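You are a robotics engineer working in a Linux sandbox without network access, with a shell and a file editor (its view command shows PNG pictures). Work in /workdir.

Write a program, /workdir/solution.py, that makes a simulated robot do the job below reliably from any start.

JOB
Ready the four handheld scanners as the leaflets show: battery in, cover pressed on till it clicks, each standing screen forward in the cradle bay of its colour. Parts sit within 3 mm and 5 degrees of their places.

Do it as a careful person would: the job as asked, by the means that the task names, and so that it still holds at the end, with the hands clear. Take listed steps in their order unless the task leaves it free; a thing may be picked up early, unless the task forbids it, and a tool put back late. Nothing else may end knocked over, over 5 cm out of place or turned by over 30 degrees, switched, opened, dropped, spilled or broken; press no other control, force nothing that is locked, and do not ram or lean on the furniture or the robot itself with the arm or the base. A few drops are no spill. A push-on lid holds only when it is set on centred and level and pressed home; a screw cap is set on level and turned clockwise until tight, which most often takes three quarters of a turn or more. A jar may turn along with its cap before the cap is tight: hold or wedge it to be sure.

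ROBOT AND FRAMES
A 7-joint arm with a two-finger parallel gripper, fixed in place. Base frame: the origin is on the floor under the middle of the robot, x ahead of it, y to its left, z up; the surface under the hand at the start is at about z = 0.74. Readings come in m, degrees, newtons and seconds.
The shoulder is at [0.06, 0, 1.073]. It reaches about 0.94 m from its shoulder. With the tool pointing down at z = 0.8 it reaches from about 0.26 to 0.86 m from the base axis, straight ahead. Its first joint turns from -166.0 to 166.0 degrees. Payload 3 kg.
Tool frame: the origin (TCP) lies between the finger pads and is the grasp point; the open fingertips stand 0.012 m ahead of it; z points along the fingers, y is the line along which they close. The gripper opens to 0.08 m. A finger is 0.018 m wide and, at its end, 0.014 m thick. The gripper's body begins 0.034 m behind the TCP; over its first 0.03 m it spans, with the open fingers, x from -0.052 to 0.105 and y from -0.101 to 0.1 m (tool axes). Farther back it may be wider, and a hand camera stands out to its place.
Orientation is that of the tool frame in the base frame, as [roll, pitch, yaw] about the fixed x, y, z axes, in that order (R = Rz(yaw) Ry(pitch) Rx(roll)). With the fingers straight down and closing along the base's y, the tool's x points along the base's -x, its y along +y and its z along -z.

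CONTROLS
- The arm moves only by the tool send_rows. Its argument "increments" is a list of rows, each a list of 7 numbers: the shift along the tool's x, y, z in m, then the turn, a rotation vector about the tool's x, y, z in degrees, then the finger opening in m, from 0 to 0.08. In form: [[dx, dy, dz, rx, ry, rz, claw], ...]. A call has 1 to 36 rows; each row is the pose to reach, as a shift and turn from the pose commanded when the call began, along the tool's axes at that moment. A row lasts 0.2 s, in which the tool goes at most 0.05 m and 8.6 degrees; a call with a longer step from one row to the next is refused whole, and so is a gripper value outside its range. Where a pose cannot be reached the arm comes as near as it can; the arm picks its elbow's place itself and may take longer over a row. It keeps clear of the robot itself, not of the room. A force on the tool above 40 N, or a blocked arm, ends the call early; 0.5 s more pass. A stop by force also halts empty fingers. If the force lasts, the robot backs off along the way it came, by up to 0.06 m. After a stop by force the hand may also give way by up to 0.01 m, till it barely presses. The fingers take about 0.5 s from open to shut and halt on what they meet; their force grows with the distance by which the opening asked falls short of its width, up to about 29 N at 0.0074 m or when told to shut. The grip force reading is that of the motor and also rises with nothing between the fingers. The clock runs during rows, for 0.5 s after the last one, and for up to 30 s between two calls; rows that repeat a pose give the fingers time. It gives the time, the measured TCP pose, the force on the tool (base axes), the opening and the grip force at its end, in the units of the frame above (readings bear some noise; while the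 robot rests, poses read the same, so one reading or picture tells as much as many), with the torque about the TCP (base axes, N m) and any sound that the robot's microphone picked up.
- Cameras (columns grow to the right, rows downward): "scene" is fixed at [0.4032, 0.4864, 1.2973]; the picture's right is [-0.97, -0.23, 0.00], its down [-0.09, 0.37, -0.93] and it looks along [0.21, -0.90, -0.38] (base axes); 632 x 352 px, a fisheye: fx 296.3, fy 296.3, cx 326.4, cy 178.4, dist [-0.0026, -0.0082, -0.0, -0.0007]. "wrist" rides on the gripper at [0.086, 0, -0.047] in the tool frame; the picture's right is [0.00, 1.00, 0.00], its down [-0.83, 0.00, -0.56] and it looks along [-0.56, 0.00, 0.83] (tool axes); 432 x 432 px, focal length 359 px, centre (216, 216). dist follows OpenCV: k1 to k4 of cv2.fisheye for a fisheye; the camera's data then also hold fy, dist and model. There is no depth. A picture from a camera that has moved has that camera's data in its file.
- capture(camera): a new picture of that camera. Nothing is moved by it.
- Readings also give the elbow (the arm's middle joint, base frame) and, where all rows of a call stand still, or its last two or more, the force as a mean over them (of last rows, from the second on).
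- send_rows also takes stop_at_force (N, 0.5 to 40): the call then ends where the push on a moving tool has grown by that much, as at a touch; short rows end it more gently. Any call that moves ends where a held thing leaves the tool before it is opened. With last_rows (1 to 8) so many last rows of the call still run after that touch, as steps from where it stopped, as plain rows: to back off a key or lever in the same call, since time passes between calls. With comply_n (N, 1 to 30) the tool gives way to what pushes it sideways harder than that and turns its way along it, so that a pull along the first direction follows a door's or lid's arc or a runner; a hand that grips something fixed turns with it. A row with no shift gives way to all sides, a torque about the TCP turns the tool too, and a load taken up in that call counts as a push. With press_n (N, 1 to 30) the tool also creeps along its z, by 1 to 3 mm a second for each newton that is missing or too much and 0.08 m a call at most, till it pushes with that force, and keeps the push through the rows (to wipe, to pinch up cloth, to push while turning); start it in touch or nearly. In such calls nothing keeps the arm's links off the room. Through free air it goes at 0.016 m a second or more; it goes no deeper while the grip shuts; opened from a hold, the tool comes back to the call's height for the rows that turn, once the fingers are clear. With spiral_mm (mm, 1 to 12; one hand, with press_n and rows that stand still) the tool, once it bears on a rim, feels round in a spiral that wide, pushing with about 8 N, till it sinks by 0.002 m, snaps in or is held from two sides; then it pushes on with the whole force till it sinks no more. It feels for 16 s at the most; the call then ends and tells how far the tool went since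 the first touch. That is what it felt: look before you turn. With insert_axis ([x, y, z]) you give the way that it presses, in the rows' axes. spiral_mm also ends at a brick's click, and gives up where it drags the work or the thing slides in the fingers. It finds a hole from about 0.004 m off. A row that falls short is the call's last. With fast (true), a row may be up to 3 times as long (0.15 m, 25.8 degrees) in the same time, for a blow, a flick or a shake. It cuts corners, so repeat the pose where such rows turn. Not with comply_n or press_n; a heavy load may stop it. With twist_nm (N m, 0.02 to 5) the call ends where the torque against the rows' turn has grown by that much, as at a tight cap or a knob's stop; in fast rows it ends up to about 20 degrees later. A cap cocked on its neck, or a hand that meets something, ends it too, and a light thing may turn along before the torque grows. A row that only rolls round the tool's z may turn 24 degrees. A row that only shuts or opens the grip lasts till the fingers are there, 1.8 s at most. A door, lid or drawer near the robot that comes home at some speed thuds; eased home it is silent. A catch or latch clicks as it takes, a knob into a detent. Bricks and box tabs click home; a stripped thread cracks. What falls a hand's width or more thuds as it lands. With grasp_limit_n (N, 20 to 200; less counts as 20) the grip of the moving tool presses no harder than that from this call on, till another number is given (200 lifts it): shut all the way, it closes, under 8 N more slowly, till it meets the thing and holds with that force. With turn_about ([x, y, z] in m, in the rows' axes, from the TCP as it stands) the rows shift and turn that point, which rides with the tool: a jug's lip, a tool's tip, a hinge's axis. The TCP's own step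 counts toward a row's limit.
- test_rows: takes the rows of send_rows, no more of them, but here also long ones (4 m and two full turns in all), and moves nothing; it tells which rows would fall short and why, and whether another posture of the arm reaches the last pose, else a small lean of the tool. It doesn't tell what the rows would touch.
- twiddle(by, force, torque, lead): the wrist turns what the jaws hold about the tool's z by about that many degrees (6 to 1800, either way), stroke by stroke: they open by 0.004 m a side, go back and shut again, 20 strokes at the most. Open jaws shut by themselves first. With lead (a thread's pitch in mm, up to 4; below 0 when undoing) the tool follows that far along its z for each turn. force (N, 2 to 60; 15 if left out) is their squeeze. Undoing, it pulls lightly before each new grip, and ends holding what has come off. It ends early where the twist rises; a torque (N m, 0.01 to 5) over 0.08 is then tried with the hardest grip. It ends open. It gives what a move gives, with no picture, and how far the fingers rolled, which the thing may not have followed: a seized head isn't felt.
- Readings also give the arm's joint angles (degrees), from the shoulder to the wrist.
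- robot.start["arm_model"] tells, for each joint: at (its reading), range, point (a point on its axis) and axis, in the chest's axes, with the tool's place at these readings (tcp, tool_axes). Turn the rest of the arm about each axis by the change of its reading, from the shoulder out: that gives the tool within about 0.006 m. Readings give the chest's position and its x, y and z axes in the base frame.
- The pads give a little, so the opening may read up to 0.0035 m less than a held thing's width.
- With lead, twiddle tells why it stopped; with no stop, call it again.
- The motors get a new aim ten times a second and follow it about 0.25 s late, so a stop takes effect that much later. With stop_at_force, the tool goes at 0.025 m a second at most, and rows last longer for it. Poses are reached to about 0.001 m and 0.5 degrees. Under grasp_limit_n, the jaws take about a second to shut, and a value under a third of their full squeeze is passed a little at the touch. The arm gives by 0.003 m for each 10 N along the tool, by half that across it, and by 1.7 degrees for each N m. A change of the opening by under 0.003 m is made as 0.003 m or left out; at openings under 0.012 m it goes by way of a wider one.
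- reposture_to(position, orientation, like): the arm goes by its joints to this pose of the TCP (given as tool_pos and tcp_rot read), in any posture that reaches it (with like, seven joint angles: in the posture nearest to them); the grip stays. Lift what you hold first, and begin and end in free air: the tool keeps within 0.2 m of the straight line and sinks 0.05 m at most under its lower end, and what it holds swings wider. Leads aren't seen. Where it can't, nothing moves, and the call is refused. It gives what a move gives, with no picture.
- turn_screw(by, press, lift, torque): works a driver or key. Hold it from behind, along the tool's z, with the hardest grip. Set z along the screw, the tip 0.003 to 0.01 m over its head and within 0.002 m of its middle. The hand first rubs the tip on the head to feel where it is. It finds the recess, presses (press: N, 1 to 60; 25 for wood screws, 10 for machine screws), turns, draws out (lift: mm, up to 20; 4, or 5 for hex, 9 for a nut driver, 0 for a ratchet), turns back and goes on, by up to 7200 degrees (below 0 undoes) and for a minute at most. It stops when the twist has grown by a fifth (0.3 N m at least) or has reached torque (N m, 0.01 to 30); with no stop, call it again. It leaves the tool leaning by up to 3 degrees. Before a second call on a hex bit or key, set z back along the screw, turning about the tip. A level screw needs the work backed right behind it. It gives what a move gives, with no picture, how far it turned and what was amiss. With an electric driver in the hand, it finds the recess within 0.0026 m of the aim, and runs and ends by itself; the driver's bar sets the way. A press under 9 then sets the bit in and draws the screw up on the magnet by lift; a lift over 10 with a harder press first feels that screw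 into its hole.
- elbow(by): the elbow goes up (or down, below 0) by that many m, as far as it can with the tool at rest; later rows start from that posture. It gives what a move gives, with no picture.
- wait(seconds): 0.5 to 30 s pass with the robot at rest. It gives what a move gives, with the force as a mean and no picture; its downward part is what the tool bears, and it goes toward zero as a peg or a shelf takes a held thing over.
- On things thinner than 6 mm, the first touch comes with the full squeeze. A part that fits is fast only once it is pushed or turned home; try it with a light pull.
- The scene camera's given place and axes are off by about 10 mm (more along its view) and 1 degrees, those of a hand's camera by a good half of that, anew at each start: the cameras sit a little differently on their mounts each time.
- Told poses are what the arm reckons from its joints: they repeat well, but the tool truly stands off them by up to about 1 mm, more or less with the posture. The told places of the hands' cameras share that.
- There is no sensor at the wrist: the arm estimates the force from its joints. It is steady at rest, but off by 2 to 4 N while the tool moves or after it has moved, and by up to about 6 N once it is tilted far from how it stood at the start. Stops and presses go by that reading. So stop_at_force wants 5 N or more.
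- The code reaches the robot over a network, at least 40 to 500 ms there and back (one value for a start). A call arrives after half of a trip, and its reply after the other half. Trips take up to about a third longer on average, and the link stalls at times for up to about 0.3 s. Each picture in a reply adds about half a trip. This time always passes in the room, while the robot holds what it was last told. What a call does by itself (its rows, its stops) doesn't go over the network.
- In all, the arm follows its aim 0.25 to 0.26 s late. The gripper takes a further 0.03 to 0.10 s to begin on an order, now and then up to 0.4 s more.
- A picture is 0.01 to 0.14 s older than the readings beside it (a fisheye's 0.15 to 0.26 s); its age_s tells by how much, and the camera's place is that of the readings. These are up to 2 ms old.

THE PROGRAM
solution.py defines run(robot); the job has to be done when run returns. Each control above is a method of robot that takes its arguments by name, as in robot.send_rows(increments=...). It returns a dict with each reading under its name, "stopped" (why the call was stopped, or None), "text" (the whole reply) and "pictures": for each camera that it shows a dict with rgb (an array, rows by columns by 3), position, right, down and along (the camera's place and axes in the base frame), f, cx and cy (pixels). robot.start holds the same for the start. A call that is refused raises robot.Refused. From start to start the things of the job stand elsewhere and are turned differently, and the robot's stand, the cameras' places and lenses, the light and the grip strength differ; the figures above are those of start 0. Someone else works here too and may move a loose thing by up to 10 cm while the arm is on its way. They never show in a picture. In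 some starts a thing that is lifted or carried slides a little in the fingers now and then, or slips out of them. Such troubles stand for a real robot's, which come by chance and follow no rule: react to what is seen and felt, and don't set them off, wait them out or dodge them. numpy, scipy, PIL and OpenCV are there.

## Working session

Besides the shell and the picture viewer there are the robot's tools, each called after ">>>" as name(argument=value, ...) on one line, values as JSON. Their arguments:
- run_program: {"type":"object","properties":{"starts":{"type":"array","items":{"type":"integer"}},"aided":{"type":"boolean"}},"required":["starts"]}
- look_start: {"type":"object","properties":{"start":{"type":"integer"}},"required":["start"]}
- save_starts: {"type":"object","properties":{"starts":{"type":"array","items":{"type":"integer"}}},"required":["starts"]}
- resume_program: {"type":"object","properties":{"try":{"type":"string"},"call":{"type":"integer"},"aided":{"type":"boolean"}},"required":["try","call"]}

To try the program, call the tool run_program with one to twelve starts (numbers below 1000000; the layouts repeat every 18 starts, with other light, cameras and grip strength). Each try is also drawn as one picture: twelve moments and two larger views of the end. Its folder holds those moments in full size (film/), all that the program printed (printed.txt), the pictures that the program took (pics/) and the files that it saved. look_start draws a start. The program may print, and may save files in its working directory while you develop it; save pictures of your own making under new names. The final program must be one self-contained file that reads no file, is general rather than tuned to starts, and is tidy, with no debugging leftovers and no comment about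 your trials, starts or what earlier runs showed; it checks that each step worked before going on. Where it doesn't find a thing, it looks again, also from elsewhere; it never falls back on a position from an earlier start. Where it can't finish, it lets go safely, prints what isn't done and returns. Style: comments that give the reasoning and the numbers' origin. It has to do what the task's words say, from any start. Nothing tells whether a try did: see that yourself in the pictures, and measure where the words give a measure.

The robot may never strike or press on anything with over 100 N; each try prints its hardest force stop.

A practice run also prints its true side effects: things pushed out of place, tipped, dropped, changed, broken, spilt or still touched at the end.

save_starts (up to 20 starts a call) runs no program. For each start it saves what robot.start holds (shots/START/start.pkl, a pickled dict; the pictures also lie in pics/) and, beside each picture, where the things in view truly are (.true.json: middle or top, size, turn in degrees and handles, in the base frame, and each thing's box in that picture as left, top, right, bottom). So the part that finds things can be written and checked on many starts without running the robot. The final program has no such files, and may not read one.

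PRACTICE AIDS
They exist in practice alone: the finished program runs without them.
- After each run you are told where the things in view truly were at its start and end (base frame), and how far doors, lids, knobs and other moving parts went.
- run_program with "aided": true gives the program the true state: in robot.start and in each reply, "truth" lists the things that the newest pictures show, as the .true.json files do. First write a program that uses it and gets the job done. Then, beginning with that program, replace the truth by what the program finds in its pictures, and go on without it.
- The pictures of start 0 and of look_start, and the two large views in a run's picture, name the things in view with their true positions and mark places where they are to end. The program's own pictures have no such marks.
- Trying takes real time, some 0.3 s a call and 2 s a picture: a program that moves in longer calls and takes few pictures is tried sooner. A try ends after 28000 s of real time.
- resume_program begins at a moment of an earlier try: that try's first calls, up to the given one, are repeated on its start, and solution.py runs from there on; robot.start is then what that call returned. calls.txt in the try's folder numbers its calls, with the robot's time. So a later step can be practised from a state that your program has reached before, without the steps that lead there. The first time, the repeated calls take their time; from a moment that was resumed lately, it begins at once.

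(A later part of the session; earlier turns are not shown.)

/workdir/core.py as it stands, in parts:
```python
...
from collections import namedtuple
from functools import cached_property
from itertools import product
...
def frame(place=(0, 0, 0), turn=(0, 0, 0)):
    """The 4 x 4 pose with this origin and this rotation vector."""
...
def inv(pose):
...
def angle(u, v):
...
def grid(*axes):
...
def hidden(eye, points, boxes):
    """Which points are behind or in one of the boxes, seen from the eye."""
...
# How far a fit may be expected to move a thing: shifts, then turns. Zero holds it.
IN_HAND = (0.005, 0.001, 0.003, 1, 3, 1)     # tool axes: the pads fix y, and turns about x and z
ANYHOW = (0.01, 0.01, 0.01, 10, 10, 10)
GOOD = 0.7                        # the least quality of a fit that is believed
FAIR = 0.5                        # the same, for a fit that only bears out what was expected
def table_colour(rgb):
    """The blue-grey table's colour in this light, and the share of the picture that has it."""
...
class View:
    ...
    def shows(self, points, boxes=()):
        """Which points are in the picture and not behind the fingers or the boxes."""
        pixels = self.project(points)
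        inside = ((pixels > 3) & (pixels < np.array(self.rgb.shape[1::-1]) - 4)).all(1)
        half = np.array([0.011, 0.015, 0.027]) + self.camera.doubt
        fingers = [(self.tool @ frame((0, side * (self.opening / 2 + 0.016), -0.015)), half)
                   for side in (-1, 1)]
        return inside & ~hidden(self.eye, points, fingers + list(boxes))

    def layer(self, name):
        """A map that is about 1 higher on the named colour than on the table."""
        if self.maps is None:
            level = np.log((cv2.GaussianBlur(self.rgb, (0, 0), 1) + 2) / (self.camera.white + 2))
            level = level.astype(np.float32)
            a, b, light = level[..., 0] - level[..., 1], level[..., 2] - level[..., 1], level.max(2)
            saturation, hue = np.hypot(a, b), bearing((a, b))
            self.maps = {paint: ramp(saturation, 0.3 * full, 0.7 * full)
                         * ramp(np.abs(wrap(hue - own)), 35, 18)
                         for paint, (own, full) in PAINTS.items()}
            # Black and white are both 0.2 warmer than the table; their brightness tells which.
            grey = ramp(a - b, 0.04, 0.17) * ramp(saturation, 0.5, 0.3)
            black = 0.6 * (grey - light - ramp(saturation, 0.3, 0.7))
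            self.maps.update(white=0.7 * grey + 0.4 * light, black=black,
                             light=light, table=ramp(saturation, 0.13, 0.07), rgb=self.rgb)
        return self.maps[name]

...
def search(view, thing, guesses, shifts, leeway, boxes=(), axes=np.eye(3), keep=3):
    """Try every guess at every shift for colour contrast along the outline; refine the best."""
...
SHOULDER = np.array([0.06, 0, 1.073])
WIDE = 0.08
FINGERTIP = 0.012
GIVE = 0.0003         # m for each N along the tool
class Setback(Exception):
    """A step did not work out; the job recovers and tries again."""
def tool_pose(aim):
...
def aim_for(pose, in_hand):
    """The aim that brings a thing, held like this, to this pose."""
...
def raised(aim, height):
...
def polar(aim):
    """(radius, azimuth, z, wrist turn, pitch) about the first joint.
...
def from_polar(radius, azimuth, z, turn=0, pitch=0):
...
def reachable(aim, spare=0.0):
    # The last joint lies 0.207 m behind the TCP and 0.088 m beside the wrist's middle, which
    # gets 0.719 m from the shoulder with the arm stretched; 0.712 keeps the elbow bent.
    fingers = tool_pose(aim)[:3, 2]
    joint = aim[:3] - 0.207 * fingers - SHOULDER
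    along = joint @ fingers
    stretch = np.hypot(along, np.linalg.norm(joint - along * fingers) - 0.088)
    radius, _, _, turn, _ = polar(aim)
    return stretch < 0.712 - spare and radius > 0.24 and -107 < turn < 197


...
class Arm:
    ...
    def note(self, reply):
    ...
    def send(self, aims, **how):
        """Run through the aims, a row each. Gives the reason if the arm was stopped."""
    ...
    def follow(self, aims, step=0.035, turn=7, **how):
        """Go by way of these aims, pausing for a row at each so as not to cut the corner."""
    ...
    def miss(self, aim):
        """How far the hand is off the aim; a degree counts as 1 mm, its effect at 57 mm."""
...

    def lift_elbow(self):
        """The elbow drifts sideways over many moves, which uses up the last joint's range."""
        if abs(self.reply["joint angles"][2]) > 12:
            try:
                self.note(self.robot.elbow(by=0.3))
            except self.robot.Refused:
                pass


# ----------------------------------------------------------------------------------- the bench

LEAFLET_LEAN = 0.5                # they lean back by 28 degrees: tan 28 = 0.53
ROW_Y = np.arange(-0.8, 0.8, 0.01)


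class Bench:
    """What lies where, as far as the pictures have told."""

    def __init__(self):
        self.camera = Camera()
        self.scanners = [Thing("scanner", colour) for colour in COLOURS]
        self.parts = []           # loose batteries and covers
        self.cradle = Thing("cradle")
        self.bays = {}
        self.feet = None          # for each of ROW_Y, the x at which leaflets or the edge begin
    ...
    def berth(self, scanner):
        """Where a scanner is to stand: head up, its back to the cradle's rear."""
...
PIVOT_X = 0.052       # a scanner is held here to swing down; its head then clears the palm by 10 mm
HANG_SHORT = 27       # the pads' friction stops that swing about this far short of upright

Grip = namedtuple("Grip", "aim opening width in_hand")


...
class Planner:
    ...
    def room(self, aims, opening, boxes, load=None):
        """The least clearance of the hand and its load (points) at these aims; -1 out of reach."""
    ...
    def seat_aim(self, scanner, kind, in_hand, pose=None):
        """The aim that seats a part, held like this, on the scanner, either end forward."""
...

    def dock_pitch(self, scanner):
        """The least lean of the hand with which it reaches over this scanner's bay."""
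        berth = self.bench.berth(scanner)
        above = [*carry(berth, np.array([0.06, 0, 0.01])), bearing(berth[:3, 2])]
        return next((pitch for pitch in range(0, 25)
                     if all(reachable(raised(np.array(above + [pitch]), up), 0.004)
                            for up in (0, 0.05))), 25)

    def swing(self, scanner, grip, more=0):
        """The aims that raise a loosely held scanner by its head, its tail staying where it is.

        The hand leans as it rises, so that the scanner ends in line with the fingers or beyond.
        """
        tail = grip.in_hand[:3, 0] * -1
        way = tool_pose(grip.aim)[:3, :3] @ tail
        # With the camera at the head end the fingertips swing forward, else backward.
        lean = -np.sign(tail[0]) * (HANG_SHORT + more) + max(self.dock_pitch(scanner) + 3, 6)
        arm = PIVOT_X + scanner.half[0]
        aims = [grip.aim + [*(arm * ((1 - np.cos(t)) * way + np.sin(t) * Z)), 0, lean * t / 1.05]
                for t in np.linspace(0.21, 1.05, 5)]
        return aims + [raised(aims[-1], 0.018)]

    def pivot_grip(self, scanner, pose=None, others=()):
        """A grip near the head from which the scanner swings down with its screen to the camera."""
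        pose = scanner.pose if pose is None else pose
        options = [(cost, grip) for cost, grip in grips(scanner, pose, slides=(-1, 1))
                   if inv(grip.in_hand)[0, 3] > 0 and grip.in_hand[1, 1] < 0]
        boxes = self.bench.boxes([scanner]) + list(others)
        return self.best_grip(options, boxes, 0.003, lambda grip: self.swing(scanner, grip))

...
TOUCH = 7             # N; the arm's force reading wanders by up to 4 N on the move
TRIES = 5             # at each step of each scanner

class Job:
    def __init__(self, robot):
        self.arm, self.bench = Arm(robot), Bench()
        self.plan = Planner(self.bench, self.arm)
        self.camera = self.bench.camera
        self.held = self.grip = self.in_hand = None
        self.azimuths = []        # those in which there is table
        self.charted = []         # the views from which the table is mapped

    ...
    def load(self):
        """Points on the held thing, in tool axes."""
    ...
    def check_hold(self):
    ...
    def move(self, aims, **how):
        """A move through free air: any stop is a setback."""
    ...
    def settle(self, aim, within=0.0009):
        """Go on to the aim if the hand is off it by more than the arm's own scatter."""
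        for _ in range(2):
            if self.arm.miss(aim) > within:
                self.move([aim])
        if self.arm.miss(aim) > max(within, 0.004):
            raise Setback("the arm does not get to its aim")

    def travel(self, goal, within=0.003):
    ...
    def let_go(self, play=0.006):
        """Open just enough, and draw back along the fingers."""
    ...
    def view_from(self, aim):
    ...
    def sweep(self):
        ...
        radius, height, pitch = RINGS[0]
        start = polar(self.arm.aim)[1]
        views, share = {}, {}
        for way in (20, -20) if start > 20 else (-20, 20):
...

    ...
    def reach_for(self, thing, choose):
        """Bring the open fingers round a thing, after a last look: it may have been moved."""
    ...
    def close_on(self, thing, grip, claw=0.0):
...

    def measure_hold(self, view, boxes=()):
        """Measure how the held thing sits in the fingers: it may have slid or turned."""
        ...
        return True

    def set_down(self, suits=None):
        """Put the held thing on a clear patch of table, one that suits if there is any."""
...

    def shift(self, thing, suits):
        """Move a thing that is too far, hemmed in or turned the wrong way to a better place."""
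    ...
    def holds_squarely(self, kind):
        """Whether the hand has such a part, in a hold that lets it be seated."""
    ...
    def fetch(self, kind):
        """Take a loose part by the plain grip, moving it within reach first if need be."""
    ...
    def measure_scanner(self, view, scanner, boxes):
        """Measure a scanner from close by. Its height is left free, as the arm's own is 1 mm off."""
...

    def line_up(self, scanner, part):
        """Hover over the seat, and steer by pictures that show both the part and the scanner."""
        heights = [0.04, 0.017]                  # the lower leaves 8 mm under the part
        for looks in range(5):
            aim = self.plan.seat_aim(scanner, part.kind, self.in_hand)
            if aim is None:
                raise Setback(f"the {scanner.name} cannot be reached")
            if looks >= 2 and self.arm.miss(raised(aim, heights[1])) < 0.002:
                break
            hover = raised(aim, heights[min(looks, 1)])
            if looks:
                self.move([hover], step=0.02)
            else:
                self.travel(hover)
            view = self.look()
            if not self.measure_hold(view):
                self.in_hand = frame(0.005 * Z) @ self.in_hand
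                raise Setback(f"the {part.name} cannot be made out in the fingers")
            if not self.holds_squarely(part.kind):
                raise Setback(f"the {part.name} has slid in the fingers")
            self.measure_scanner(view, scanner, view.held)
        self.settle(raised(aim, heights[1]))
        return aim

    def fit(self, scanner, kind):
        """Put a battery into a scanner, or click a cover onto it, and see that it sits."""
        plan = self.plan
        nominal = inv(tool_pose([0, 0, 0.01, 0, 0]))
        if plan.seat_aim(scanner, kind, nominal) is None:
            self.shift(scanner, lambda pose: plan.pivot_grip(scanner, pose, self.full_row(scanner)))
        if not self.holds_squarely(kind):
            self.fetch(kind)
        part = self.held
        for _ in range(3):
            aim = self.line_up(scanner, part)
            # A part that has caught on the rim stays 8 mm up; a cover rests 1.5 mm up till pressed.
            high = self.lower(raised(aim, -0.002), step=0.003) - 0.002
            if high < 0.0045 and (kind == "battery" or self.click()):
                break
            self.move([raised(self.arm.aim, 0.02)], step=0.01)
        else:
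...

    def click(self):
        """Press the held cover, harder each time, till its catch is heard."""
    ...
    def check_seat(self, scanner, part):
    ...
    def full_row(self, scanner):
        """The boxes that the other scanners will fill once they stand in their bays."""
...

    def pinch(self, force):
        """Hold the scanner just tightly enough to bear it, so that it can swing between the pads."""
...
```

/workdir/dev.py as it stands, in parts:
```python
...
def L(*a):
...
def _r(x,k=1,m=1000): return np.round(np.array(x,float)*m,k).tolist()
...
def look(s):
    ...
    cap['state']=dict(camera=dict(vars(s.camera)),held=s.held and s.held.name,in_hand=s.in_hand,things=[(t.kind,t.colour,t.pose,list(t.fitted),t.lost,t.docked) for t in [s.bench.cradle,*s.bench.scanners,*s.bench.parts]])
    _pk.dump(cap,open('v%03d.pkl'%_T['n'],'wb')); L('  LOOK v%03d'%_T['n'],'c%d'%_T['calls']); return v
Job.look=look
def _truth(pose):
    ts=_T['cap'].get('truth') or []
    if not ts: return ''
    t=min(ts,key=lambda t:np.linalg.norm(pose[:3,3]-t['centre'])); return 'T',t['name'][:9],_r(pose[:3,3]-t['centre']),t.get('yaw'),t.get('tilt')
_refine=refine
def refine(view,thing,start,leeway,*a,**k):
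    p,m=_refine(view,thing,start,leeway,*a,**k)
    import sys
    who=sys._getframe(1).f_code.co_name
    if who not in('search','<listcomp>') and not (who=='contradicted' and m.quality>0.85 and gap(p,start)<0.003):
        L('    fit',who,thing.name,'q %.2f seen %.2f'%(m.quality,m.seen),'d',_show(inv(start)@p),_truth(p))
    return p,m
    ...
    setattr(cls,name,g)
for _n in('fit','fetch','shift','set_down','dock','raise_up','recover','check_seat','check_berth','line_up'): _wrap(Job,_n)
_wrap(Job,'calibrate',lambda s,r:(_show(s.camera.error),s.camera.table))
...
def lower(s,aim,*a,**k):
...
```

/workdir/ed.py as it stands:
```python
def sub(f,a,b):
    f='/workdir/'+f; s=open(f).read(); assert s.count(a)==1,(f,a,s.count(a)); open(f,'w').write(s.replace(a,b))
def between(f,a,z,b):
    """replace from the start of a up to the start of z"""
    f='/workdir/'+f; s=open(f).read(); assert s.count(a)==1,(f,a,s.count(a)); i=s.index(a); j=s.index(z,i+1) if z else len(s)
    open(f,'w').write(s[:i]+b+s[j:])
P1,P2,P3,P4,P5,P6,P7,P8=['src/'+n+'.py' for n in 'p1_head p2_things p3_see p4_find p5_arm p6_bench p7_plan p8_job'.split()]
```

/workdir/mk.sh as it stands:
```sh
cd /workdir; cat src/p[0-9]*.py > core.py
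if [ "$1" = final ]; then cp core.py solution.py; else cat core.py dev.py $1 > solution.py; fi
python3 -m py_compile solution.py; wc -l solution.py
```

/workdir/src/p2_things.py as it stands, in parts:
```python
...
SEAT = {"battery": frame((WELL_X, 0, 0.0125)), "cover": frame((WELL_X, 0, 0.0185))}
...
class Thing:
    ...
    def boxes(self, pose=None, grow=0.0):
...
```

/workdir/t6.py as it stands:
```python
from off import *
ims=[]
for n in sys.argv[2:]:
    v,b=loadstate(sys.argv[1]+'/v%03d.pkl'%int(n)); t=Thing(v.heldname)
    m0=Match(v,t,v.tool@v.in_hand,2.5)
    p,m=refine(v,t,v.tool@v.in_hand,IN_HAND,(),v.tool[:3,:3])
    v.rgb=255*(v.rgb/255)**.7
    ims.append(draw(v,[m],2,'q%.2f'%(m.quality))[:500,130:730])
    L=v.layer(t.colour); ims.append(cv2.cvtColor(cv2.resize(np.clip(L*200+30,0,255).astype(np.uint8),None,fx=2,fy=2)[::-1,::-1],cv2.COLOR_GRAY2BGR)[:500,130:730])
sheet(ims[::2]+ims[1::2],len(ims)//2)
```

```bash
cd /workdir; grep -B8 -m1 'does not get to its aim' runs/014_start3/log.txt | cut -c1-330; grep -E 'SETB|^SHIFT|^FIT|^DOCK' runs/014_start1/log.txt | cut -d' ' -f1-7 | tr '\n' ';'; grep -B12 'fingers met' runs/014_start3/log.txt | cut -c1-200
```

```text
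DOCK red scanner cpu 22
RAISE_UP red scanner cpu 22
REACH_FOR red scanner cpu 22
SET_DOWN cpu 22
   c368 elbo 0 {'by': 0.3} t 711.1 [461.2, 386.7, 881.4] F [-0.2, -0.9, -1.2] o 0.056 24.9 q [78, 22, -42, 133, -79, -3, 100] ['out of reach, approached as far as the arm can: row 1']
   c369 send 11  t 715.6 [425.7, 333.5, 884.6] F [1.6, 1.6, 0.2] o 0.056 25.1 q [-48, 50, 76, 151, -163, 45, 119] ['out of reach, approached as far as the arm can: row 8 (row 8: joint 5, 7 at its end (1 is at the shoulder); short by 0.01 m and 5.0 degrees)']
   c370 send 2  t 716.6 [425.6, 333.9, 885.4] F [1.2, 1.6, 0.1] o 0.056 24.8 q [-48, 50, 76, 151, -163, 45, 119] ['out of reach, approached as far as the arm can: row 1 (row 1: joint 5, 7 at its end (1 is at the shoulder); short by 0.01 m and 6.0 degrees)']
   c371 send 2  t 717.7 [424.8, 333.6, 885.7] F [1.7, 1.9, 0.1] o 0.056 24.7 q [-48, 50, 77, 151, -164, 45, 119] ['out of reach, approached as far as the arm can: row 1 (row 1: joint 5, 7 at its end (1 is at the shoulder); short by 0.01 m and 6.0 degrees)']
!! SETBACK the arm does not get to its aim
FIT yellow scanner battery cpu 11;FIT red scanner battery cpu 12;FIT green scanner battery cpu 12;FIT white scanner battery cpu 12;SHIFT battery cpu 12;FIT yellow scanner cover cpu 13;FIT red scanner cover cpu 14;FIT green scanner cover cpu 14;SHIFT cover cpu 14;FIT white scanner cover cpu 16;SHIFT cover cpu 16;SHIFT red scanner cpu 17;DOCK yellow scanner cpu 17;DOCK red scanner cpu 18;DOCK green scanner cpu 18;DOCK white scanner cpu 19;    fit check_seat cover q 1.00 seen 1.00 d ([-0.0, -0.0, 0.1], [-0.1, -0.2, -0.4]) ('T', 'black bat', [0.1, -0.8, 1.2], -168.0, 0)
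FIT red scanner cover cpu 17
FETCH cover cpu 17
REACH_FOR cover cpu 17
   c234 elbo 0 {'by': 0.3} t 450.9 [468.6, -129.6, 857.4] F [-0.7, -1.6, -1.0] o 0.0578 0.1 q [-31, 5, 13, 151, -2, 24, -119] ['out of reach, approached as far as the arm can: row 1']
   c235 send 10  t 453.9 [679.9, -91.3, 835.3] F [-0.6, 0.5, 0.3] o 0.0798 0.1 q [-15, 32, 6, 110, -5, 38, -68] ['mean force: [-0.25, 0.14, 0.39]']
  LOOK v061 c236
   c237 send 2  t 455.8 [679.3, -91.6, 835.2] F [-0.2, 0.8, 0.3] o 0.0597 0.1 q [-15, 32, 6, 110, -5, 38, -68] 
   c238 send 17 {'stop_at_force': 7} t 459.9 [679.1, -91.4, 765.0] F [-0.9, -0.3, -0.2] o 0.06 0.1 q [-14, 41, 6, 108, -7, 31, -68] ["stopped in row 16: the force on the tool changed by as much as was
   c239 send 2  t 461.2 [679.2, -91.1, 767.1] F [-0.8, 0.0, -2.1] o 0.0597 0.1 q [-14, 41, 6, 108, -7, 31, -68] 
   c240 send 4 {'stop_at_force': 7} t 462.6 [679.1, -91.2, 764.8] F [-1.0, -0.6, -0.2] o 0.06 0.0 q [-14, 41, 6, 108, -7, 32, -68] ["stopped in row 3: the force on the tool changed by as much as was a
  -> lower [-0.3, 0.3, 9.5] [0.2, 0.1]
!! SETBACK the fingers met something beside the cover
```

```bash
cd /workdir; for r in 011_start0 014_start1 014_start3; do echo $r; awk '/^DOCK/{p=1} p' runs/$r/log.txt | grep -E '^   c|^DOCK|> reach_for|SETB' | sed -E 's/ F \[[^]]*\] o [0-9.]+ [0-9.]+//; s/ t [0-9.]+//; s/\[.(mean|out of reach, approached as far as the arm can: row 1.\]|stopped).*//; s/\{[^}]*\}//' | grep -vE 'send [1-4] ' | cut -c1-110 | head -34; done
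```

```text
011_start0
DOCK red scanner cpu 45
   c408 elbo 0  [507.4, 301.3, 841.5] q [15, 22, 18, 130, -12, 30, -37] 
   c409 send 5  [497.5, 251.2, 834.9] q [11, 18, 17, 136, -12, 26, -41] 
   c412 send 18  [498.0, 251.1, 754.6] q [16, 31, 11, 133, -18, 18, -36] 
  -> reach_for ([0.505, 29.849, 0.755, 49.138, 0.0], (0.0694), (0.0554))
   c416 send 19  [510.4, 313.6, 882.5] q [-32, 32, 61, 141, 1, 4, -60] 
   c419 elbo 0  [510.0, 314.4, 882.6] q [9, 16, 27, 135, 66, 17, -107] 
   c420 send 19  [788.4, 143.4, 929.5] q [20, 48, -14, 67, 12, 71, 6] 
   c425 send 13  [789.2, 144.2, 888.4] q [20, 51, -14, 67, 13, 68, 6] 
DOCK white scanner cpu 45
   c429 elbo 0  [795.2, 144.5, 965.0] q [19, 49, -14, 61, 12, 77, 6] 
   c430 send 12  [537.1, 152.4, 835.3] q [32, 18, -14, 137, 9, 26, 16] 
   c433 send 17  [534.6, 154.1, 755.8] q [30, 30, -10, 134, 16, 17, 12] 
  -> reach_for ([0.5, 17.956, 0.755, -23.679, 0.0], (0.0694), (0.0554))
   c439 send 19  [599.2, 147.2, 882.3] q [62, 24, -41, 143, 11, -10, 22] 
   c442 elbo 0  [598.8, 146.7, 882.5] q [50, 22, -43, 133, -79, -4, 100] 
   c443 send 15  [788.0, -31.6, 930.4] q [-4, 44, 2, 73, -2, 68, -1] 
   c448 send 13  [787.7, -31.9, 888.7] q [-4, 47, 2, 74, -2, 64, -1] 
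   c452 send 12  [509.8, -20.8, 990.3] q [-5, -10, 2, 143, 1, 47, -1] 
014_start1
DOCK yellow scanner cpu 17
   c236 send 13  [538.9, -97.9, 833.7] q [-11, 16, 0, 139, 0, 25, -12] 
   c239 send 17  [538.7, -97.9, 754.1] q [-12, 28, 0, 137, 1, 15, -12] 
  -> reach_for ([0.489, -11.556, 0.754, 11.42, 0.0], (0.0694), (0.0554))
   c245 send 19  [602.1, -98.5, 881.6] q [-38, 19, 26, 145, 1, -14, -16] 
   c248 elbo 0  [602.2, -98.5, 881.9] q [-38, 19, 26, 145, 1, -14, -16] 
   c249 send 15  [790.2, 80.6, 933.1] q [-4, 38, 13, 88, -12, 48, 14] 
   c253 send 13  [791.0, 81.4, 891.7] q [-4, 41, 13, 88, -13, 44, 14] 
DOCK red scanner cpu 18
   c257 elbo 0  [779.3, 81.1, 970.7] q [-5, 33, 14, 90, -11, 51, 13] 
   c258 send 24  [640.6, 203.5, 858.5] q [-22, 39, 45, 110, -36, 48, -126] 
   c259 send 8  [609.8, 222.2, 834.5] q [-26, 42, 50, 115, -46, 45, -151] 
   c262 send 18  [610.4, 220.6, 753.6] q [-20, 50, 41, 111, -53, 39, -147] 
  -> reach_for ([0.593, 21.79, 0.754, 179.592, 0.0], (0.0694), (0.0554))
   c268 send 19  [551.6, 197.2, 882.1] q [-21, 44, 51, 101, -27, 86, -160] 
   c271 elbo 0  [551.5, 197.4, 882.5] q [5, 32, 19, 102, -8, 81, -173] 
   c272 send 24  [663.6, 65.9, 932.3] q [3, 17, 1, 120, 18, 37, -70] 
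   c273 send 16  [788.9, -7.3, 932.3] q [11, 38, -15, 86, 12, 52, -7] 
   c276 send 13  [790.1, -7.0, 889.4] q [11, 42, -14, 87, 13, 47, -8] 
DOCK green scanner cpu 18
   c280 elbo 0  [781.8, -7.4, 969.0] q [12, 34, -15, 87, 10, 54, -6] 
   c281 send 15  [517.4, -224.7, 833.6] q [-6, 19, -19, 135, 14, 27, -49] 
   c284 send 17  [517.4, -225.2, 753.9] q [-12, 31, -12, 132, 20, 18, -54] 
  -> reach_for ([0.51, -26.216, 0.754, 39.438, 0.0], (0.0694), (0.0554))
   c290 send 19  [579.3, -210.6, 881.8] q [-51, 18, 32, 134, 68, 10, -102] 
   c293 elbo 0  [578.8, -211.0, 881.4] q [-51, 18, 32, 134, 69, 10, -102] 
   c294 send 14  [788.5, -94.2, 932.7] q [-8, 37, 0, 87, 1, 48, -8] 
   c297 send 13  [789.9, -94.7, 890.6] q [-8, 41, 0, 87, 1, 44, -8] 
DOCK white scanner cpu 19
   c301 send 24  [612.6, -19.8, 869.5] q [-24, 21, 22, 125, -10, 38, -135] 
   c302 send 10  [582.8, -1.8, 834.6] q [-30, 22, 28, 132, -21, 30, -174] 
   c305 send 18  [583.1, -2.4, 753.7] q [-24, 34, 20, 128, -30, 22, -167] 
  -> reach_for ([0.523, -0.242, 0.754, 188.844, 0.0], (0.0694), (0.0554))
   c311 send 19  [520.1, -12.4, 881.9] q [-26, 22, 27, 119, -14, 74, -178] 
014_start3
DOCK yellow scanner cpu 19
   c294 send 24  [496.5, -155.9, 834.2] q [-31, 13, 11, 144, -5, 23, -106] 
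   c295 send 5  [481.3, -177.0, 833.7] q [-35, 12, 11, 146, -7, 22, -120] 
   c298 send 17  [481.2, -177.0, 754.2] q [-31, 26, 6, 142, -13, 12, -115] 
  -> reach_for ([0.456, -22.809, 0.754, 125.295, 0.0], (0.0694), (0.0554))
   c302 send 19  [467.1, -114.3, 881.9] q [-58, 11, 33, 138, 24, 56, -145] 
!! SETBACK the yellow scanner hangs at the wrong angle for its bay
DOCK yellow scanner cpu 20
   c306 elbo 0  [467.1, -114.0, 881.5] q [-58, 11, 33, 138, 24, 56, -145] 
   c307 send 14  [443.6, -326.1, 888.5] q [-80, 31, 22, 118, 49, 78, -145] 
   c309 elbo 0  [443.6, -326.1, 888.6] q [-80, 31, 22, 118, 49, 78, -145] 
   c311 send 13  [442.1, -326.6, 829.0] q [-79, 39, 21, 116, 48, 74, -149] 
   c314 elbo 0  [399.9, -388.3, 857.8] q [-83, 39, 18, 109, 44, 83, -146] 
   c315 send 16  [445.4, -322.5, 834.0] q [-51, 18, 10, 137, -6, 26, -92] 
   c318 send 17  [445.8, -322.8, 754.9] q [-48, 30, 7, 134, -12, 16, -86] 
  -> reach_for ([0.503, -39.917, 0.754, 95.504, 0.0], (0.0694), (0.0554))
   c322 send 19  [482.1, -270.6, 882.2] q [-85, 19, 45, 134, 31, 41, -122] 
!! SETBACK the yellow scanner hangs at the wrong angle for its bay
DOCK yellow scanner cpu 21
   c326 elbo 0  [482.4, -270.2, 882.7] q [-71, 16, 31, 133, 37, 44, -126] 
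   c327 send 13  [476.4, -276.8, 932.0] q [-59, 5, 27, 136, -18, 42, -74] 
   c329 elbo 0  [476.5, -276.9, 932.3] q [-59, 5, 27, 136, -18, 42, -74] 
   c331 send 14  [477.1, -275.1, 872.9] q [-56, 13, 24, 136, -29, 36, -65] 
   c334 elbo 0  [485.4, -262.2, 951.4] q [-56, 3, 27, 135, -17, 45, -72] 
   c335 send 5  [474.9, -279.9, 948.4] q [-59, 2, 25, 136, -2, 41, -89] 
   c338 send 18  [475.0, -279.2, 868.4] q [-57, 13, 22, 137, -9, 31, -83] 
  -> reach_for ([0.501, -33.882, 0.868, 90.052, 0.0], (0.0694), (0.0554))
   c346 send 14  [475.7, -279.3, 932.6] q [-75, 9, 33, 132, 36, 52, -124] 
   c349 elbo 0  [475.7, -279.1, 932.7] q [-75, 9, 33, 132, 36, 51, -124] 
   c350 send 24  [779.8, 281.8, 925.4] q [15, 52, 10, 61, -9, 67, 25] 
   c353 send 13  [780.8, 281.7, 884.7] q [15, 55, 10, 62, -9, 63, 25] 
DOCK red scanner cpu 21
   c357 send 17  [401.9, 363.7, 834.8] q [24, 18, 22, 137, -14, 26, 35] 
   c360 send 18  [402.5, 364.0, 754.4] q [30, 31, 14, 134, -22, 18, 41] 
```

```bash
cd /workdir; grep -B2 'fit measure_hold cover' runs/014_start1/log.txt | grep -E 'LOOK|fit' | cut -c1-150 | paste - - | sed 's/  */ /g'; grep -E 'measure_scanner' runs/014_start1/log.txt | tail -16 | cut -c1-150
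```

```text
 LOOK v036 c132	 fit measure_hold cover q 0.75 seen 0.71 d ([1.6, -0.1, 0.3], [-0.1, -0.2, 0.2]) ('T', 'black bat', [-0.5, 0.5, 0.0], 90.0, 0)
 LOOK v037 c134	 fit measure_hold cover q 0.68 seen 0.66 d ([-2.0, -0.2, -0.2], [0.8, 0.0, 0.0]) ('T', 'black bat', [0.9, 0.2, 0.0], 90.0, 0)
 LOOK v038 c136	 fit measure_hold cover q 0.61 seen 0.66 d ([-0.6, 0.1, -0.1], [0.0, 0.0, -0.0]) ('T', 'black bat', [1.5, 0.5, 0.0], 90.0, 0)
 LOOK v041 c151	 fit measure_hold cover q 0.87 seen 0.71 d ([-0.7, 0.1, -0.2], [-0.1, 0.4, 0.0]) ('T', 'black bat', [-0.3, 0.6, -0.6], 84.0, 0)
 LOOK v042 c153	 fit measure_hold cover q 0.47 seen 0.70 d ([0.4, -0.0, 0.1], [0.1, -0.3, 0.1]) ('T', 'black bat', [-0.6, 0.0, 0.1], 83.0, 0)
 LOOK v043 c155	 fit measure_hold cover q 0.67 seen 0.73 d ([-1.3, -0.1, 0.3], [-0.2, 1.3, 0.3]) ('T', 'black bat', [0.4, 0.1, 0.5], 83.0, 0)
 LOOK v046 c170	 fit measure_hold cover q 0.88 seen 0.64 d ([0.8, -0.1, -0.3], [0.1, -0.7, 0.0]) ('T', 'black bat', [-0.9, 0.6, 0.3], -128.0, 0)
 LOOK v048 c185	 fit measure_hold cover q 0.80 seen 0.71 d ([0.6, -0.4, -0.1], [-0.0, -0.1, -0.0]) ('T', 'black bat', [-0.4, 0.1, 0.5], -77.0, 0)
 LOOK v049 c187	 fit measure_hold cover q 0.68 seen 0.71 d ([0.2, 0.2, -0.1], [0.0, -0.2, 0.1]) ('T', 'black bat', [-1.3, -0.6, 0.4], -77.0, 0)
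 LOOK v052 c203	 fit measure_hold cover q 0.84 seen 1.00 d ([-0.1, -0.8, -0.2], [0.4, 0.1, -0.1]) ('T', 'black bat', [-0.7, -0.2, 0.0], -38.0, 0)
 LOOK v054 c215	 fit measure_hold cover q 0.79 seen 0.71 d ([-0.7, 0.0, -0.4], [-0.2, 0.4, 0.0]) ('T', 'black bat', [-1.4, -0.5, 0.4], -82.0, 0)
 LOOK v055 c217	 fit measure_hold cover q 0.72 seen 0.70 d ([0.2, 0.1, 0.3], [0.2, 0.2, 0.1]) ('T', 'black bat', [-1.3, -0.2, -0.1], -82.0, 0)
    fit measure_scanner white scanner q 0.92 seen 0.49 d ([0.0, 0.3, -0.1], [0.0, 0.0, 0.1]) ('T', 'white han', [-0.3, -0.3, 0.2], -81.0, 0)
    fit measure_scanner white scanner q 0.80 seen 0.98 d ([-0.3, -0.5, 0.7], [0.0, 0.0, -0.4]) ('T', 'white han', [-0.5, 0.2, 0.9], -81.0, 0)
    fit measure_scanner yellow scanner q 0.85 seen 0.53 d ([-0.0, -0.0, 0.1], [0.0, 0.0, 0.1]) ('T', 'yellow ha', [-1.1, -0.2, 0.5], 90.0, 0)
    fit measure_scanner yellow scanner q 0.83 seen 0.43 d ([0.2, -0.0, -0.2], [0.0, 0.0, -0.0]) ('T', 'yellow ha', [-1.3, -0.2, 0.4], 90.0, 0)
    fit measure_scanner yellow scanner q 0.87 seen 0.42 d ([-0.4, 0.1, -0.0], [0.0, 0.0, -0.0]) ('T', 'yellow ha', [-1.0, -0.2, 0.3], 90.0, 0)
    fit measure_scanner yellow scanner q 0.87 seen 0.64 d ([1.3, 0.7, -0.4], [0.0, 0.0, -0.2]) ('T', 'yellow ha', [-1.2, 0.0, -0.1], 90.0, 0)
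    fit measure_scanner red scanner q 0.91 seen 0.48 d ([-0.1, 0.0, -0.3], [0.0, 0.0, -0.2]) ('T', 'red handh', [-0.5, -0.4, 0.4], -97.0, 0)
    fit measure_scanner red scanner q 0.91 seen 0.38 d ([-0.1, 0.1, -0.2], [0.0, 0.0, 0.1]) ('T', 'red handh', [-0.5, -0.3, 0.2], -97.0, 0)
    fit measure_scanner red scanner q 0.87 seen 0.37 d ([0.1, 0.1, 0.1], [0.0, 0.0, 0.1]) ('T', 'red handh', [-0.4, -0.2, 0.2], -97.0, 0)
    fit measure_scanner red scanner q 0.97 seen 0.70 d ([0.1, -0.0, 0.3], [0.0, 0.0, -0.1]) ('T', 'red handh', [-0.3, -0.3, 0.5], -97.0, 0)
    fit measure_scanner green scanner q 0.95 seen 0.53 d ([0.2, -0.1, 0.4], [0.0, 0.0, -0.0]) ('T', 'green han', [-1.0, -0.3, 0.4], 103.0, 0)
    fit measure_scanner green scanner q 0.97 seen 0.42 d ([-0.1, 0.0, 0.0], [0.0, 0.0, 0.1]) ('T', 'green han', [-0.9, -0.4, 0.4], 103.0, 0)
    fit measure_scanner green scanner q 0.88 seen 0.70 d ([-1.0, 0.4, -0.3], [0.0, 0.0, -0.1]) ('T', 'green han', [-0.8, -0.5, 0.1], 103.0, 0)
    fit measure_scanner white scanner q 0.86 seen 0.47 d ([0.4, 0.1, -0.4], [0.0, 0.0, 0.1]) ('T', 'white han', [-0.1, 0.3, 0.5], -81.0, 0)
    fit measure_scanner white scanner q 0.91 seen 0.37 d ([-0.1, 0.1, -0.2], [0.0, 0.0, 0.0]) ('T', 'white han', [-0.1, 0.4, 0.3], -81.0, 0)
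    fit measure_scanner white scanner q 0.88 seen 0.70 d ([1.4, -0.0, 0.4], [0.0, 0.0, -0.1]) ('T', 'white han', [-0.7, 0.6, 0.7], -81.0, 0)
```

```bash
cd /workdir; sed -i 's/np.clip(L\*200+30,0,255)/np.clip((L-L.min())\/(L.max()-L.min())*255,0,255)/' t6.py; python3 t6.py runs/014_start1 36 38 42
```

```text
(no output)
```

View /workdir/tmp/a.png

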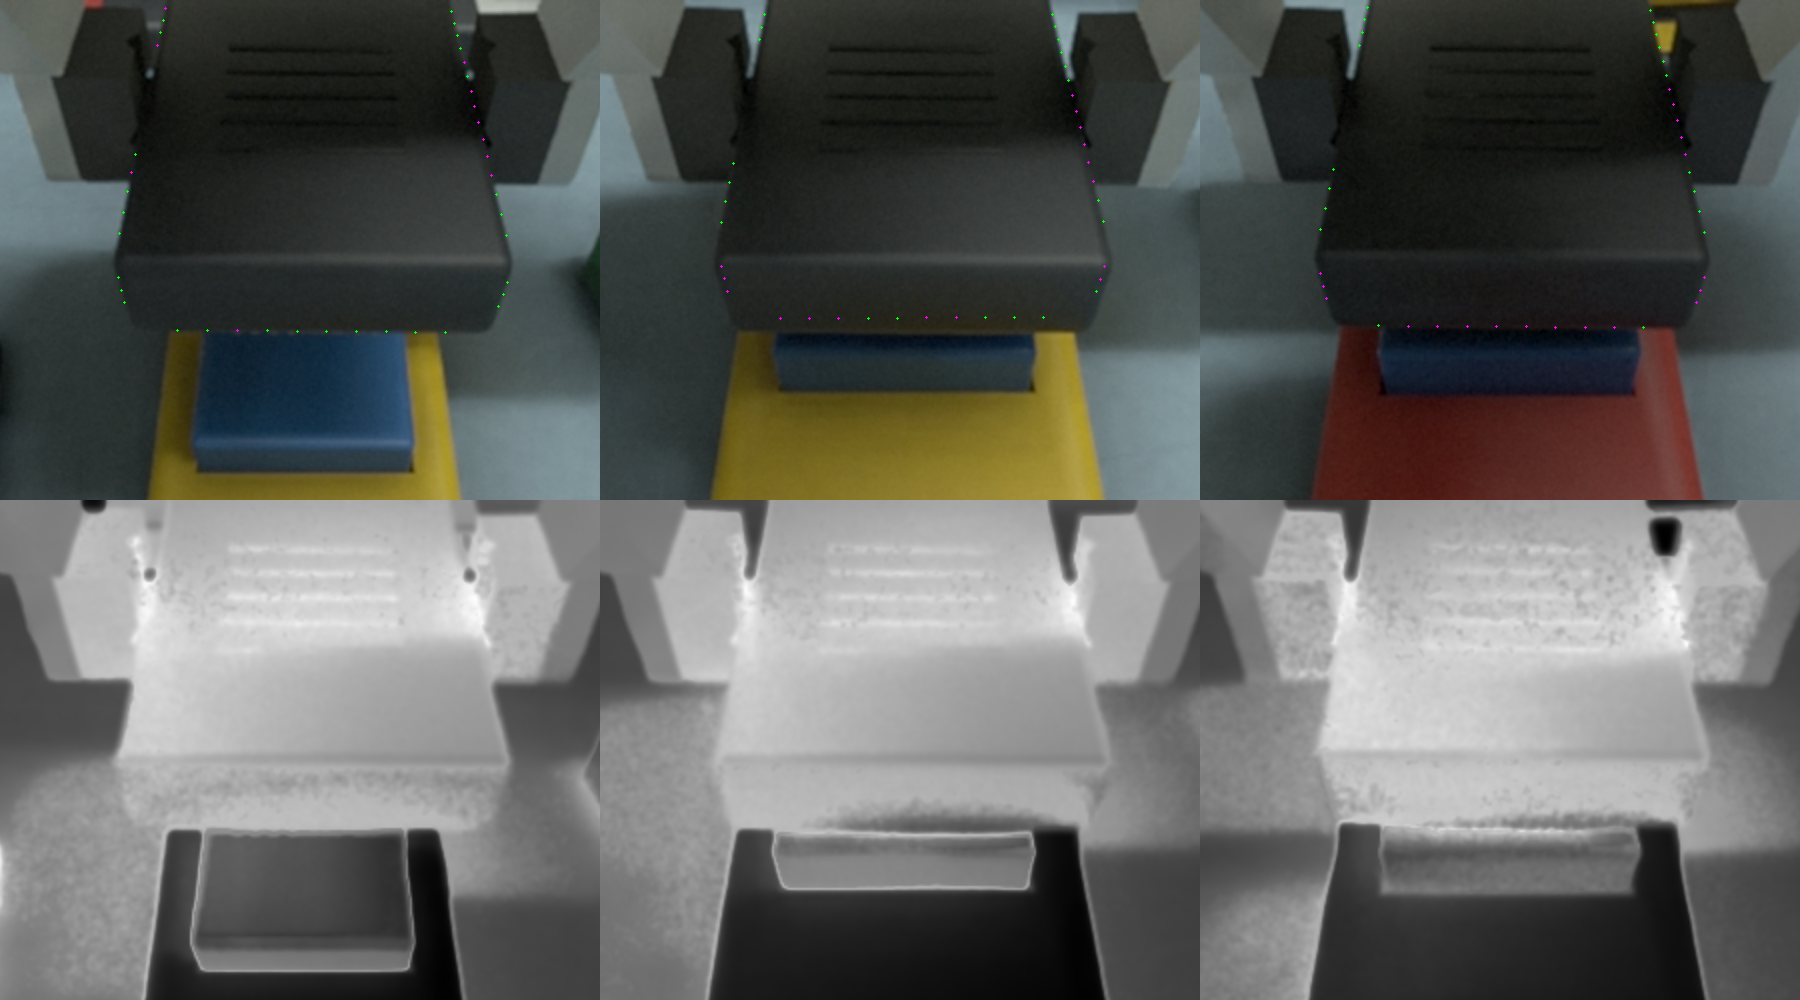

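```bash
cd /workdir; python3 - <<'EOF'
from ed import *
sub(P3,'''        return inside & ~hidden(self.eye, points, fingers + list(boxes))''','''        # An edge in front of the black pads shows no better than one behind them.
        beyond = points + 2 * (points - self.eye)
        return inside & ~hidden(self.eye, beyond, fingers) & ~hidden(self.eye, points, boxes)''')
sub(P3,'''        """Which points are in the picture and not behind the fingers or the boxes."""''','''        """Which points are in the picture, clear of the fingers and not behind the boxes."""''')
sub(P3,'''IN_HAND = (0.005, 0.001, 0.003, 1, 3, 1)     # tool axes: the pads fix y, and turns about x and z
''','''IN_HAND = (0.005, 0.001, 0.003, 1, 3, 1)     # tool axes: the pads fix y, and turns about x and z
UNTILTED = (0.005, 0.001, 0.003, 0, 0, 1)
''')
sub(P5,'''    radius, _, _, turn, _ = polar(aim)
    return stretch < 0.712 - spare and radius > 0.24 and -107 < turn < 197
''','''    radius, azimuth, _, turn, _ = polar(aim)
    return stretch < 0.712 - spare and radius > 0.24 and abs(azimuth) <= SWING and -107 < turn < 197
''')
sub(P5,'''WIDE = 0.08
''','''SWING = 102           # to either side; farther round, the arm would meet the robot's own body
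WIDE = 0.08
''')
between(P5,'    def lift_elbow',None,'''    def lift_elbow(self):
        """The elbow drifts sideways over many moves, which uses up the last joint's range.

        With the hand leaning the wrist may be straight, and then this would wind it up instead.
        """
        if abs(self.reply["joint angles"][2]) > 20 and abs(self.aim[4]) < 10:
            with suppress(self.robot.Refused):
                self.note(self.robot.elbow(by=0.3))

    def unwind(self, height):
        """Rise, draw in, and there take the plain elbow-up posture, whatever the joints were at."""
        _, azimuth, _, turn, pitch = polar(self.aim)
        azimuth, turn = np.clip(azimuth, -80, 80), np.clip(turn, -90, 180)
        home = from_polar(0.42, azimuth, height, turn)
        self.follow([raised(self.aim, 0.06), from_polar(0.42, azimuth, height, turn, pitch)])
        turned = Rotation.from_matrix(tool_pose(home)[:3, :3]).as_euler("xyz", degrees=True)
        with suppress(self.robot.Refused):
            self.note(self.robot.reposture_to(position=home[:3].tolist(),
                                              orientation=turned.tolist(),
                                              like=[azimuth, -19, 0, 146, 0, 53, -turn]))
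            self.commanded = self.tool


''')
sub(P1,'from functools','from contextlib import suppress\nfrom functools')
sub(P7,'HANG_SHORT = 27 ','HANG_SHORT = 24 ')
between(P7,'    def swing','    def pivot_grip','''    def swing(self, scanner, grip):
        """The aims that raise a loosely held scanner by its head, its tail staying where it is.

        The hand leans as it rises, so that the scanner ends in line with the fingers or beyond.
        """
        tail = grip.in_hand[:3, 0] * -1
        way = tool_pose(grip.aim)[:3, :3] @ tail
        # With the camera at the head end the fingertips swing forward, else backward.
        lean = -np.sign(tail[0]) * HANG_SHORT + self.dock_pitch(scanner) + LEAN_SPARE
        arm = PIVOT_X + scanner.half[0]
        aims = [grip.aim + [*(arm * ((1 - np.cos(t)) * way + np.sin(t) * Z)), 0, lean * t / 1.05]
                for t in np.linspace(0.21, 1.05, 5)]
        return aims + [raised(aims[-1], 0.018)]

''')
sub(P7,'''
Grip = namedtuple''','''LEAN_SPARE = 5        # the hand can dock it leaning more than need be, but not less

Grip = namedtuple''')
sub(P8,'''        if self.arm.miss(aim) > max(within, 0.004):
''','''        if self.arm.miss(aim) > max(within, 0.004):
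            self.arm.unwind(self.camera.table + 0.28)
''')
between(P8,'        start = polar(self.arm.aim)[1]','        self.camera.white','''        start = 20 * np.clip(round(polar(self.arm.aim)[1] / 20), -4, 4)
        views, share = {}, {}
        for way in (20, -20) if start > 20 else (-20, 20):
            for azimuth in np.arange(start + way * bool(views), np.sign(way) * SWING, way):
                views[azimuth] = self.view_from(
                    from_polar(radius, azimuth, self.camera.table + height, 0, pitch))
                share[azimuth] = table_colour(views[azimuth].rgb)[1]
                if share[azimuth] < 0.4 and azimuth != start:
                    break
''')
between(P8,'    def measure_hold','    def set_down','''    def measure_hold(self, view):
        """Measure how the held thing sits in the fingers: it may have slid or turned."""
        thing, tool = self.held, view.tool
        # Too little of a small part shows to tell a slight tilt, so it is first taken to have none.
        leeway = IN_HAND if thing.kind == "scanner" else UNTILTED
        pose, match = refine(view, thing, tool @ self.in_hand, leeway, (), tool[:3, :3])
        if match.quality < GOOD:
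            about = 0.009 * X * (thing.kind == "scanner")
            guesses = [tool @ frame(turn=turn * Y) @ self.in_hand for turn in range(-40, 41, 4)]
            shifts = grid(np.arange(-0.02, 0.021, 0.002), [0], np.arange(-0.008, 0.021, 0.002))
            other, rival = search(view, thing, guesses, shifts @ tool[:3, :3].T,
                                  (0.005, 0.001, 0.005, 1, 8, 1), (), tool[:3, :3])
            if rival and rival.quality > match.quality + 0.15:
                pose, match = other, rival
        if match.quality < FAIR:
            return False
        self.in_hand = inv(tool) @ pose
        view.held = thing.boxes(pose, 0.002)
        return True

'''.replace('''            about = 0.009 * X * (thing.kind == "scanner")\n''',''))
between(P8,'    def line_up','    def click','''    def line_up(self, scanner, part):
        """Hover over the seat, and steer by pictures that show both the part and the scanner."""
        for looks in range(4):
            aim = self.plan.seat_aim(scanner, part.kind, self.in_hand)
            if aim is None:
                raise Setback(f"the {scanner.name} cannot be reached")
            # From any lower, the part's edge would be lost in its own shadow.
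            if looks and self.arm.miss(raised(aim, 0.04)) < 0.004:
                break
            self.travel(raised(aim, 0.04))
            view = self.look()
            if not self.measure_hold(view):
                self.set_down()
                raise Setback(f"the {part.name} cannot be made out in the fingers")
            if not self.holds_squarely(part.kind):
                raise Setback(f"the {part.name} has slid in the fingers")
            self.measure_scanner(view, scanner, view.held)
        self.move([raised(aim, 0.016)], step=0.015)       # 7 mm above the first touch
        self.settle(raised(aim, 0.016))
        return aim

    def seat(self, scanner, part):
        """Lower the held part onto its seat. Tells whether it went home."""
        aim = self.line_up(scanner, part)
        # A part that has caught on the rim stays 8 mm up; a cover rests 1.5 mm up till pressed.
        if self.lower(raised(aim, -0.002), step=0.003) < 0.0065:
            view = self.look()
            self.measure_scanner(view, scanner, view.held)
            off = inv(scanner.pose @ SEAT[part.kind]) @ self.arm.tool @ self.in_hand
            if np.hypot(*off[:2, 3]) < 0.004 and (part.kind == "battery" or self.click()):
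                return True
        self.move([raised(self.arm.aim, 0.025)], step=0.01)
        return False

    def fit(self, scanner, kind):
        """Put a battery into a scanner, or click a cover onto it, and see that it sits."""
        plan = self.plan
        nominal = inv(tool_pose([0, 0, 0.01, 0, 0]))
        if plan.seat_aim(scanner, kind, nominal) is None:
            self.shift(scanner, lambda pose: plan.pivot_grip(scanner, pose, self.full_row(scanner)))
        if not self.holds_squarely(kind):
            self.fetch(kind)
        part = self.held
        if not (self.seat(scanner, part) or self.seat(scanner, part)):
            self.set_down()       # a fresh grip undoes any slide that the pictures did not show
            raise Setback(f"the {kind} does not go onto the {scanner.name}")
        self.let_go()
        self.bench.parts.remove(part)
        self.check_seat(scanner, part)

''')
between(P8,'    def pinch','    def dock','''    def pinch(self):
        """Hold the scanner just tightly enough to bear it, so that it can swing between the pads."""
        claw = self.grip.width - 0.0012
        for _ in range(5):
            self.arm.grip(self.grip.width + 0.004)   # the fingers take no step under 3 mm
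            self.arm.grip(claw)
            excess = self.arm.reply["finger_force"] - PINCH
            if abs(excess) < 1:
                break
            claw += np.clip(excess / 6600, -0.001, 0.001)      # 6.6 N for each millimetre
        self.loose = self.arm.claw

    def raise_up(self, scanner):
        """Take a scanner near its head and let it swing down till it is in line with the fingers."""
        grip = self.reach_for(scanner, lambda: self.plan.pivot_grip(scanner))
        self.close_on(scanner, grip)
        self.pinch()
        way = self.plan.swing(scanner, grip)
        self.arm.send([aim for a, b in zip([self.arm.aim, *way], way)
                       for aim in between(a, b, 0.012, 4)] + [way[-1]] * 2)
        self.check_hold()
        self.arm.grip(0)
        # The swing leaves it about 5 mm lower in the fingers.
        self.in_hand = frame(turn=-(self.plan.dock_pitch(scanner) + LEAN_SPARE) * Y)
        self.in_hand[:3] = self.in_hand[:3, :3] @ np.c_[-Z, -Y, -X, (PIVOT_X + 0.005) * Z]
        self.correct_hang(scanner)

    def correct_hang(self, scanner):
        """Lean farther and let the scanner swing again, till the hand can stand it in its bay."""
        least = self.plan.dock_pitch(scanner)
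        for _ in range(4):
            if not self.measure_hold(self.look()):
                raise Setback(f"the {scanner.name} cannot be made out in the fingers")
            needed = aim_for(self.bench.berth(scanner), self.in_hand)[4]
            if least <= needed <= least + 18:
                break
            more = least + LEAN_SPARE - needed
            self.lean(self.arm.aim[4] + more)
            self.arm.grip(self.loose)
            self.arm.grip(self.loose)
            self.check_hold()
            self.arm.grip(0)
            self.in_hand = frame(turn=-more * Y) @ self.in_hand
        # Straighten up on the spot: a wrist that has passed through straight must return that way.
        self.lean(np.clip(needed, 0, 25))

    def lean(self, pitch):
        """Change the hand's pitch where it is, rising as far as that needs."""
        for rise in (0.012, 0.03, 0.06, 0.1):
            start = raised(self.arm.aim, rise)
            end = np.r_[start[:4], pitch]
            if self.plan.room(between(start, end, 1, 6), self.arm.opening, self.bench.boxes(),
                              self.load()) > 0.004:
                return self.move([start, end], turn=5)
        raise Setback("there is no room to lean the hand")

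''')
sub(P8,'TRIES = 5 ','PINCH = 5.5           # N; half of this would still bear a scanner\nTRIES = 5 ')
sub(P8,'self.held = self.grip = self.in_hand = None','self.held = self.grip = self.in_hand = self.loose = None')
sub('dev.py',"'check_berth','line_up')","'check_berth','line_up','correct_hang')")
sub('dev.py',"""L('  LOOK v%03d'%_T['n'],'c%d'%_T['calls']); return v""","""L('  LOOK v%03d'%_T['n'],'c%d'%_T['calls']); _moved(s,cap); return v""")
sub('dev.py','Job.look=look\n','''Job.look=look
def _moved(s,cap):
    """say when the truth differs from the belief: moved things and slides"""
    ts=cap.get('truth') or []
    if not ts: return
    if s.held:
        p=s.arm.tool@s.in_hand; key={'battery':'blue','cover':'cover'}.get(s.held.kind,s.held.colour)
        c=[t for t in ts if key in t['name']]
        if c:
            t=min(c,key=lambda t:np.linalg.norm(p[:3,3]-t['centre'])); d=s.arm.tool[:3,:3].T@(np.array(t['centre'])-p[:3,3]); dt=t['tilt']-angle(p[:3,2],Z)
            if np.linalg.norm(d)>0.003 or abs(dt)>2.5: L('  ?? HELD',s.held.name,'truly off by',_r(d),'tilt %.0f vs %.0f'%(t['tilt'],angle(p[:3,2],Z)))
''')
EOF
python3 t8.py runs/011_start0 runs/014_start1 runs/014_start3 | grep nopitch; sh mk.sh
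```

```text
('011_start0', 'battery', 'nopitch') 8 mean [-0.   -0.34  0.41  0.75] sd [0.44 0.48 0.25 0.15] qmin 0.60
('011_start0', 'cover', 'nopitch') 10 mean [ 0.04 -0.12  0.55  0.77] sd [0.23 0.68 0.27 0.18] qmin 0.45
('014_start1', 'battery', 'nopitch') 8 mean [0.51 0.17 0.31 0.7 ] sd [0.61 0.64 0.32 0.09] qmin 0.57
('014_start1', 'cover', 'nopitch') 10 mean [-0.53  0.26  0.31  0.77] sd [1.14 0.48 0.28 0.11] qmin 0.53
('014_start3', 'battery', 'nopitch') 11 mean [0.13 0.02 0.81 0.7 ] sd [0.53 0.31 0.41 0.18] qmin 0.52
('014_start3', 'cover', 'nopitch') 6 mean [-0.13  0.02  0.68  0.77] sd [0.27 0.26 0.3  0.16] qmin 0.43
1669 solution.py
```

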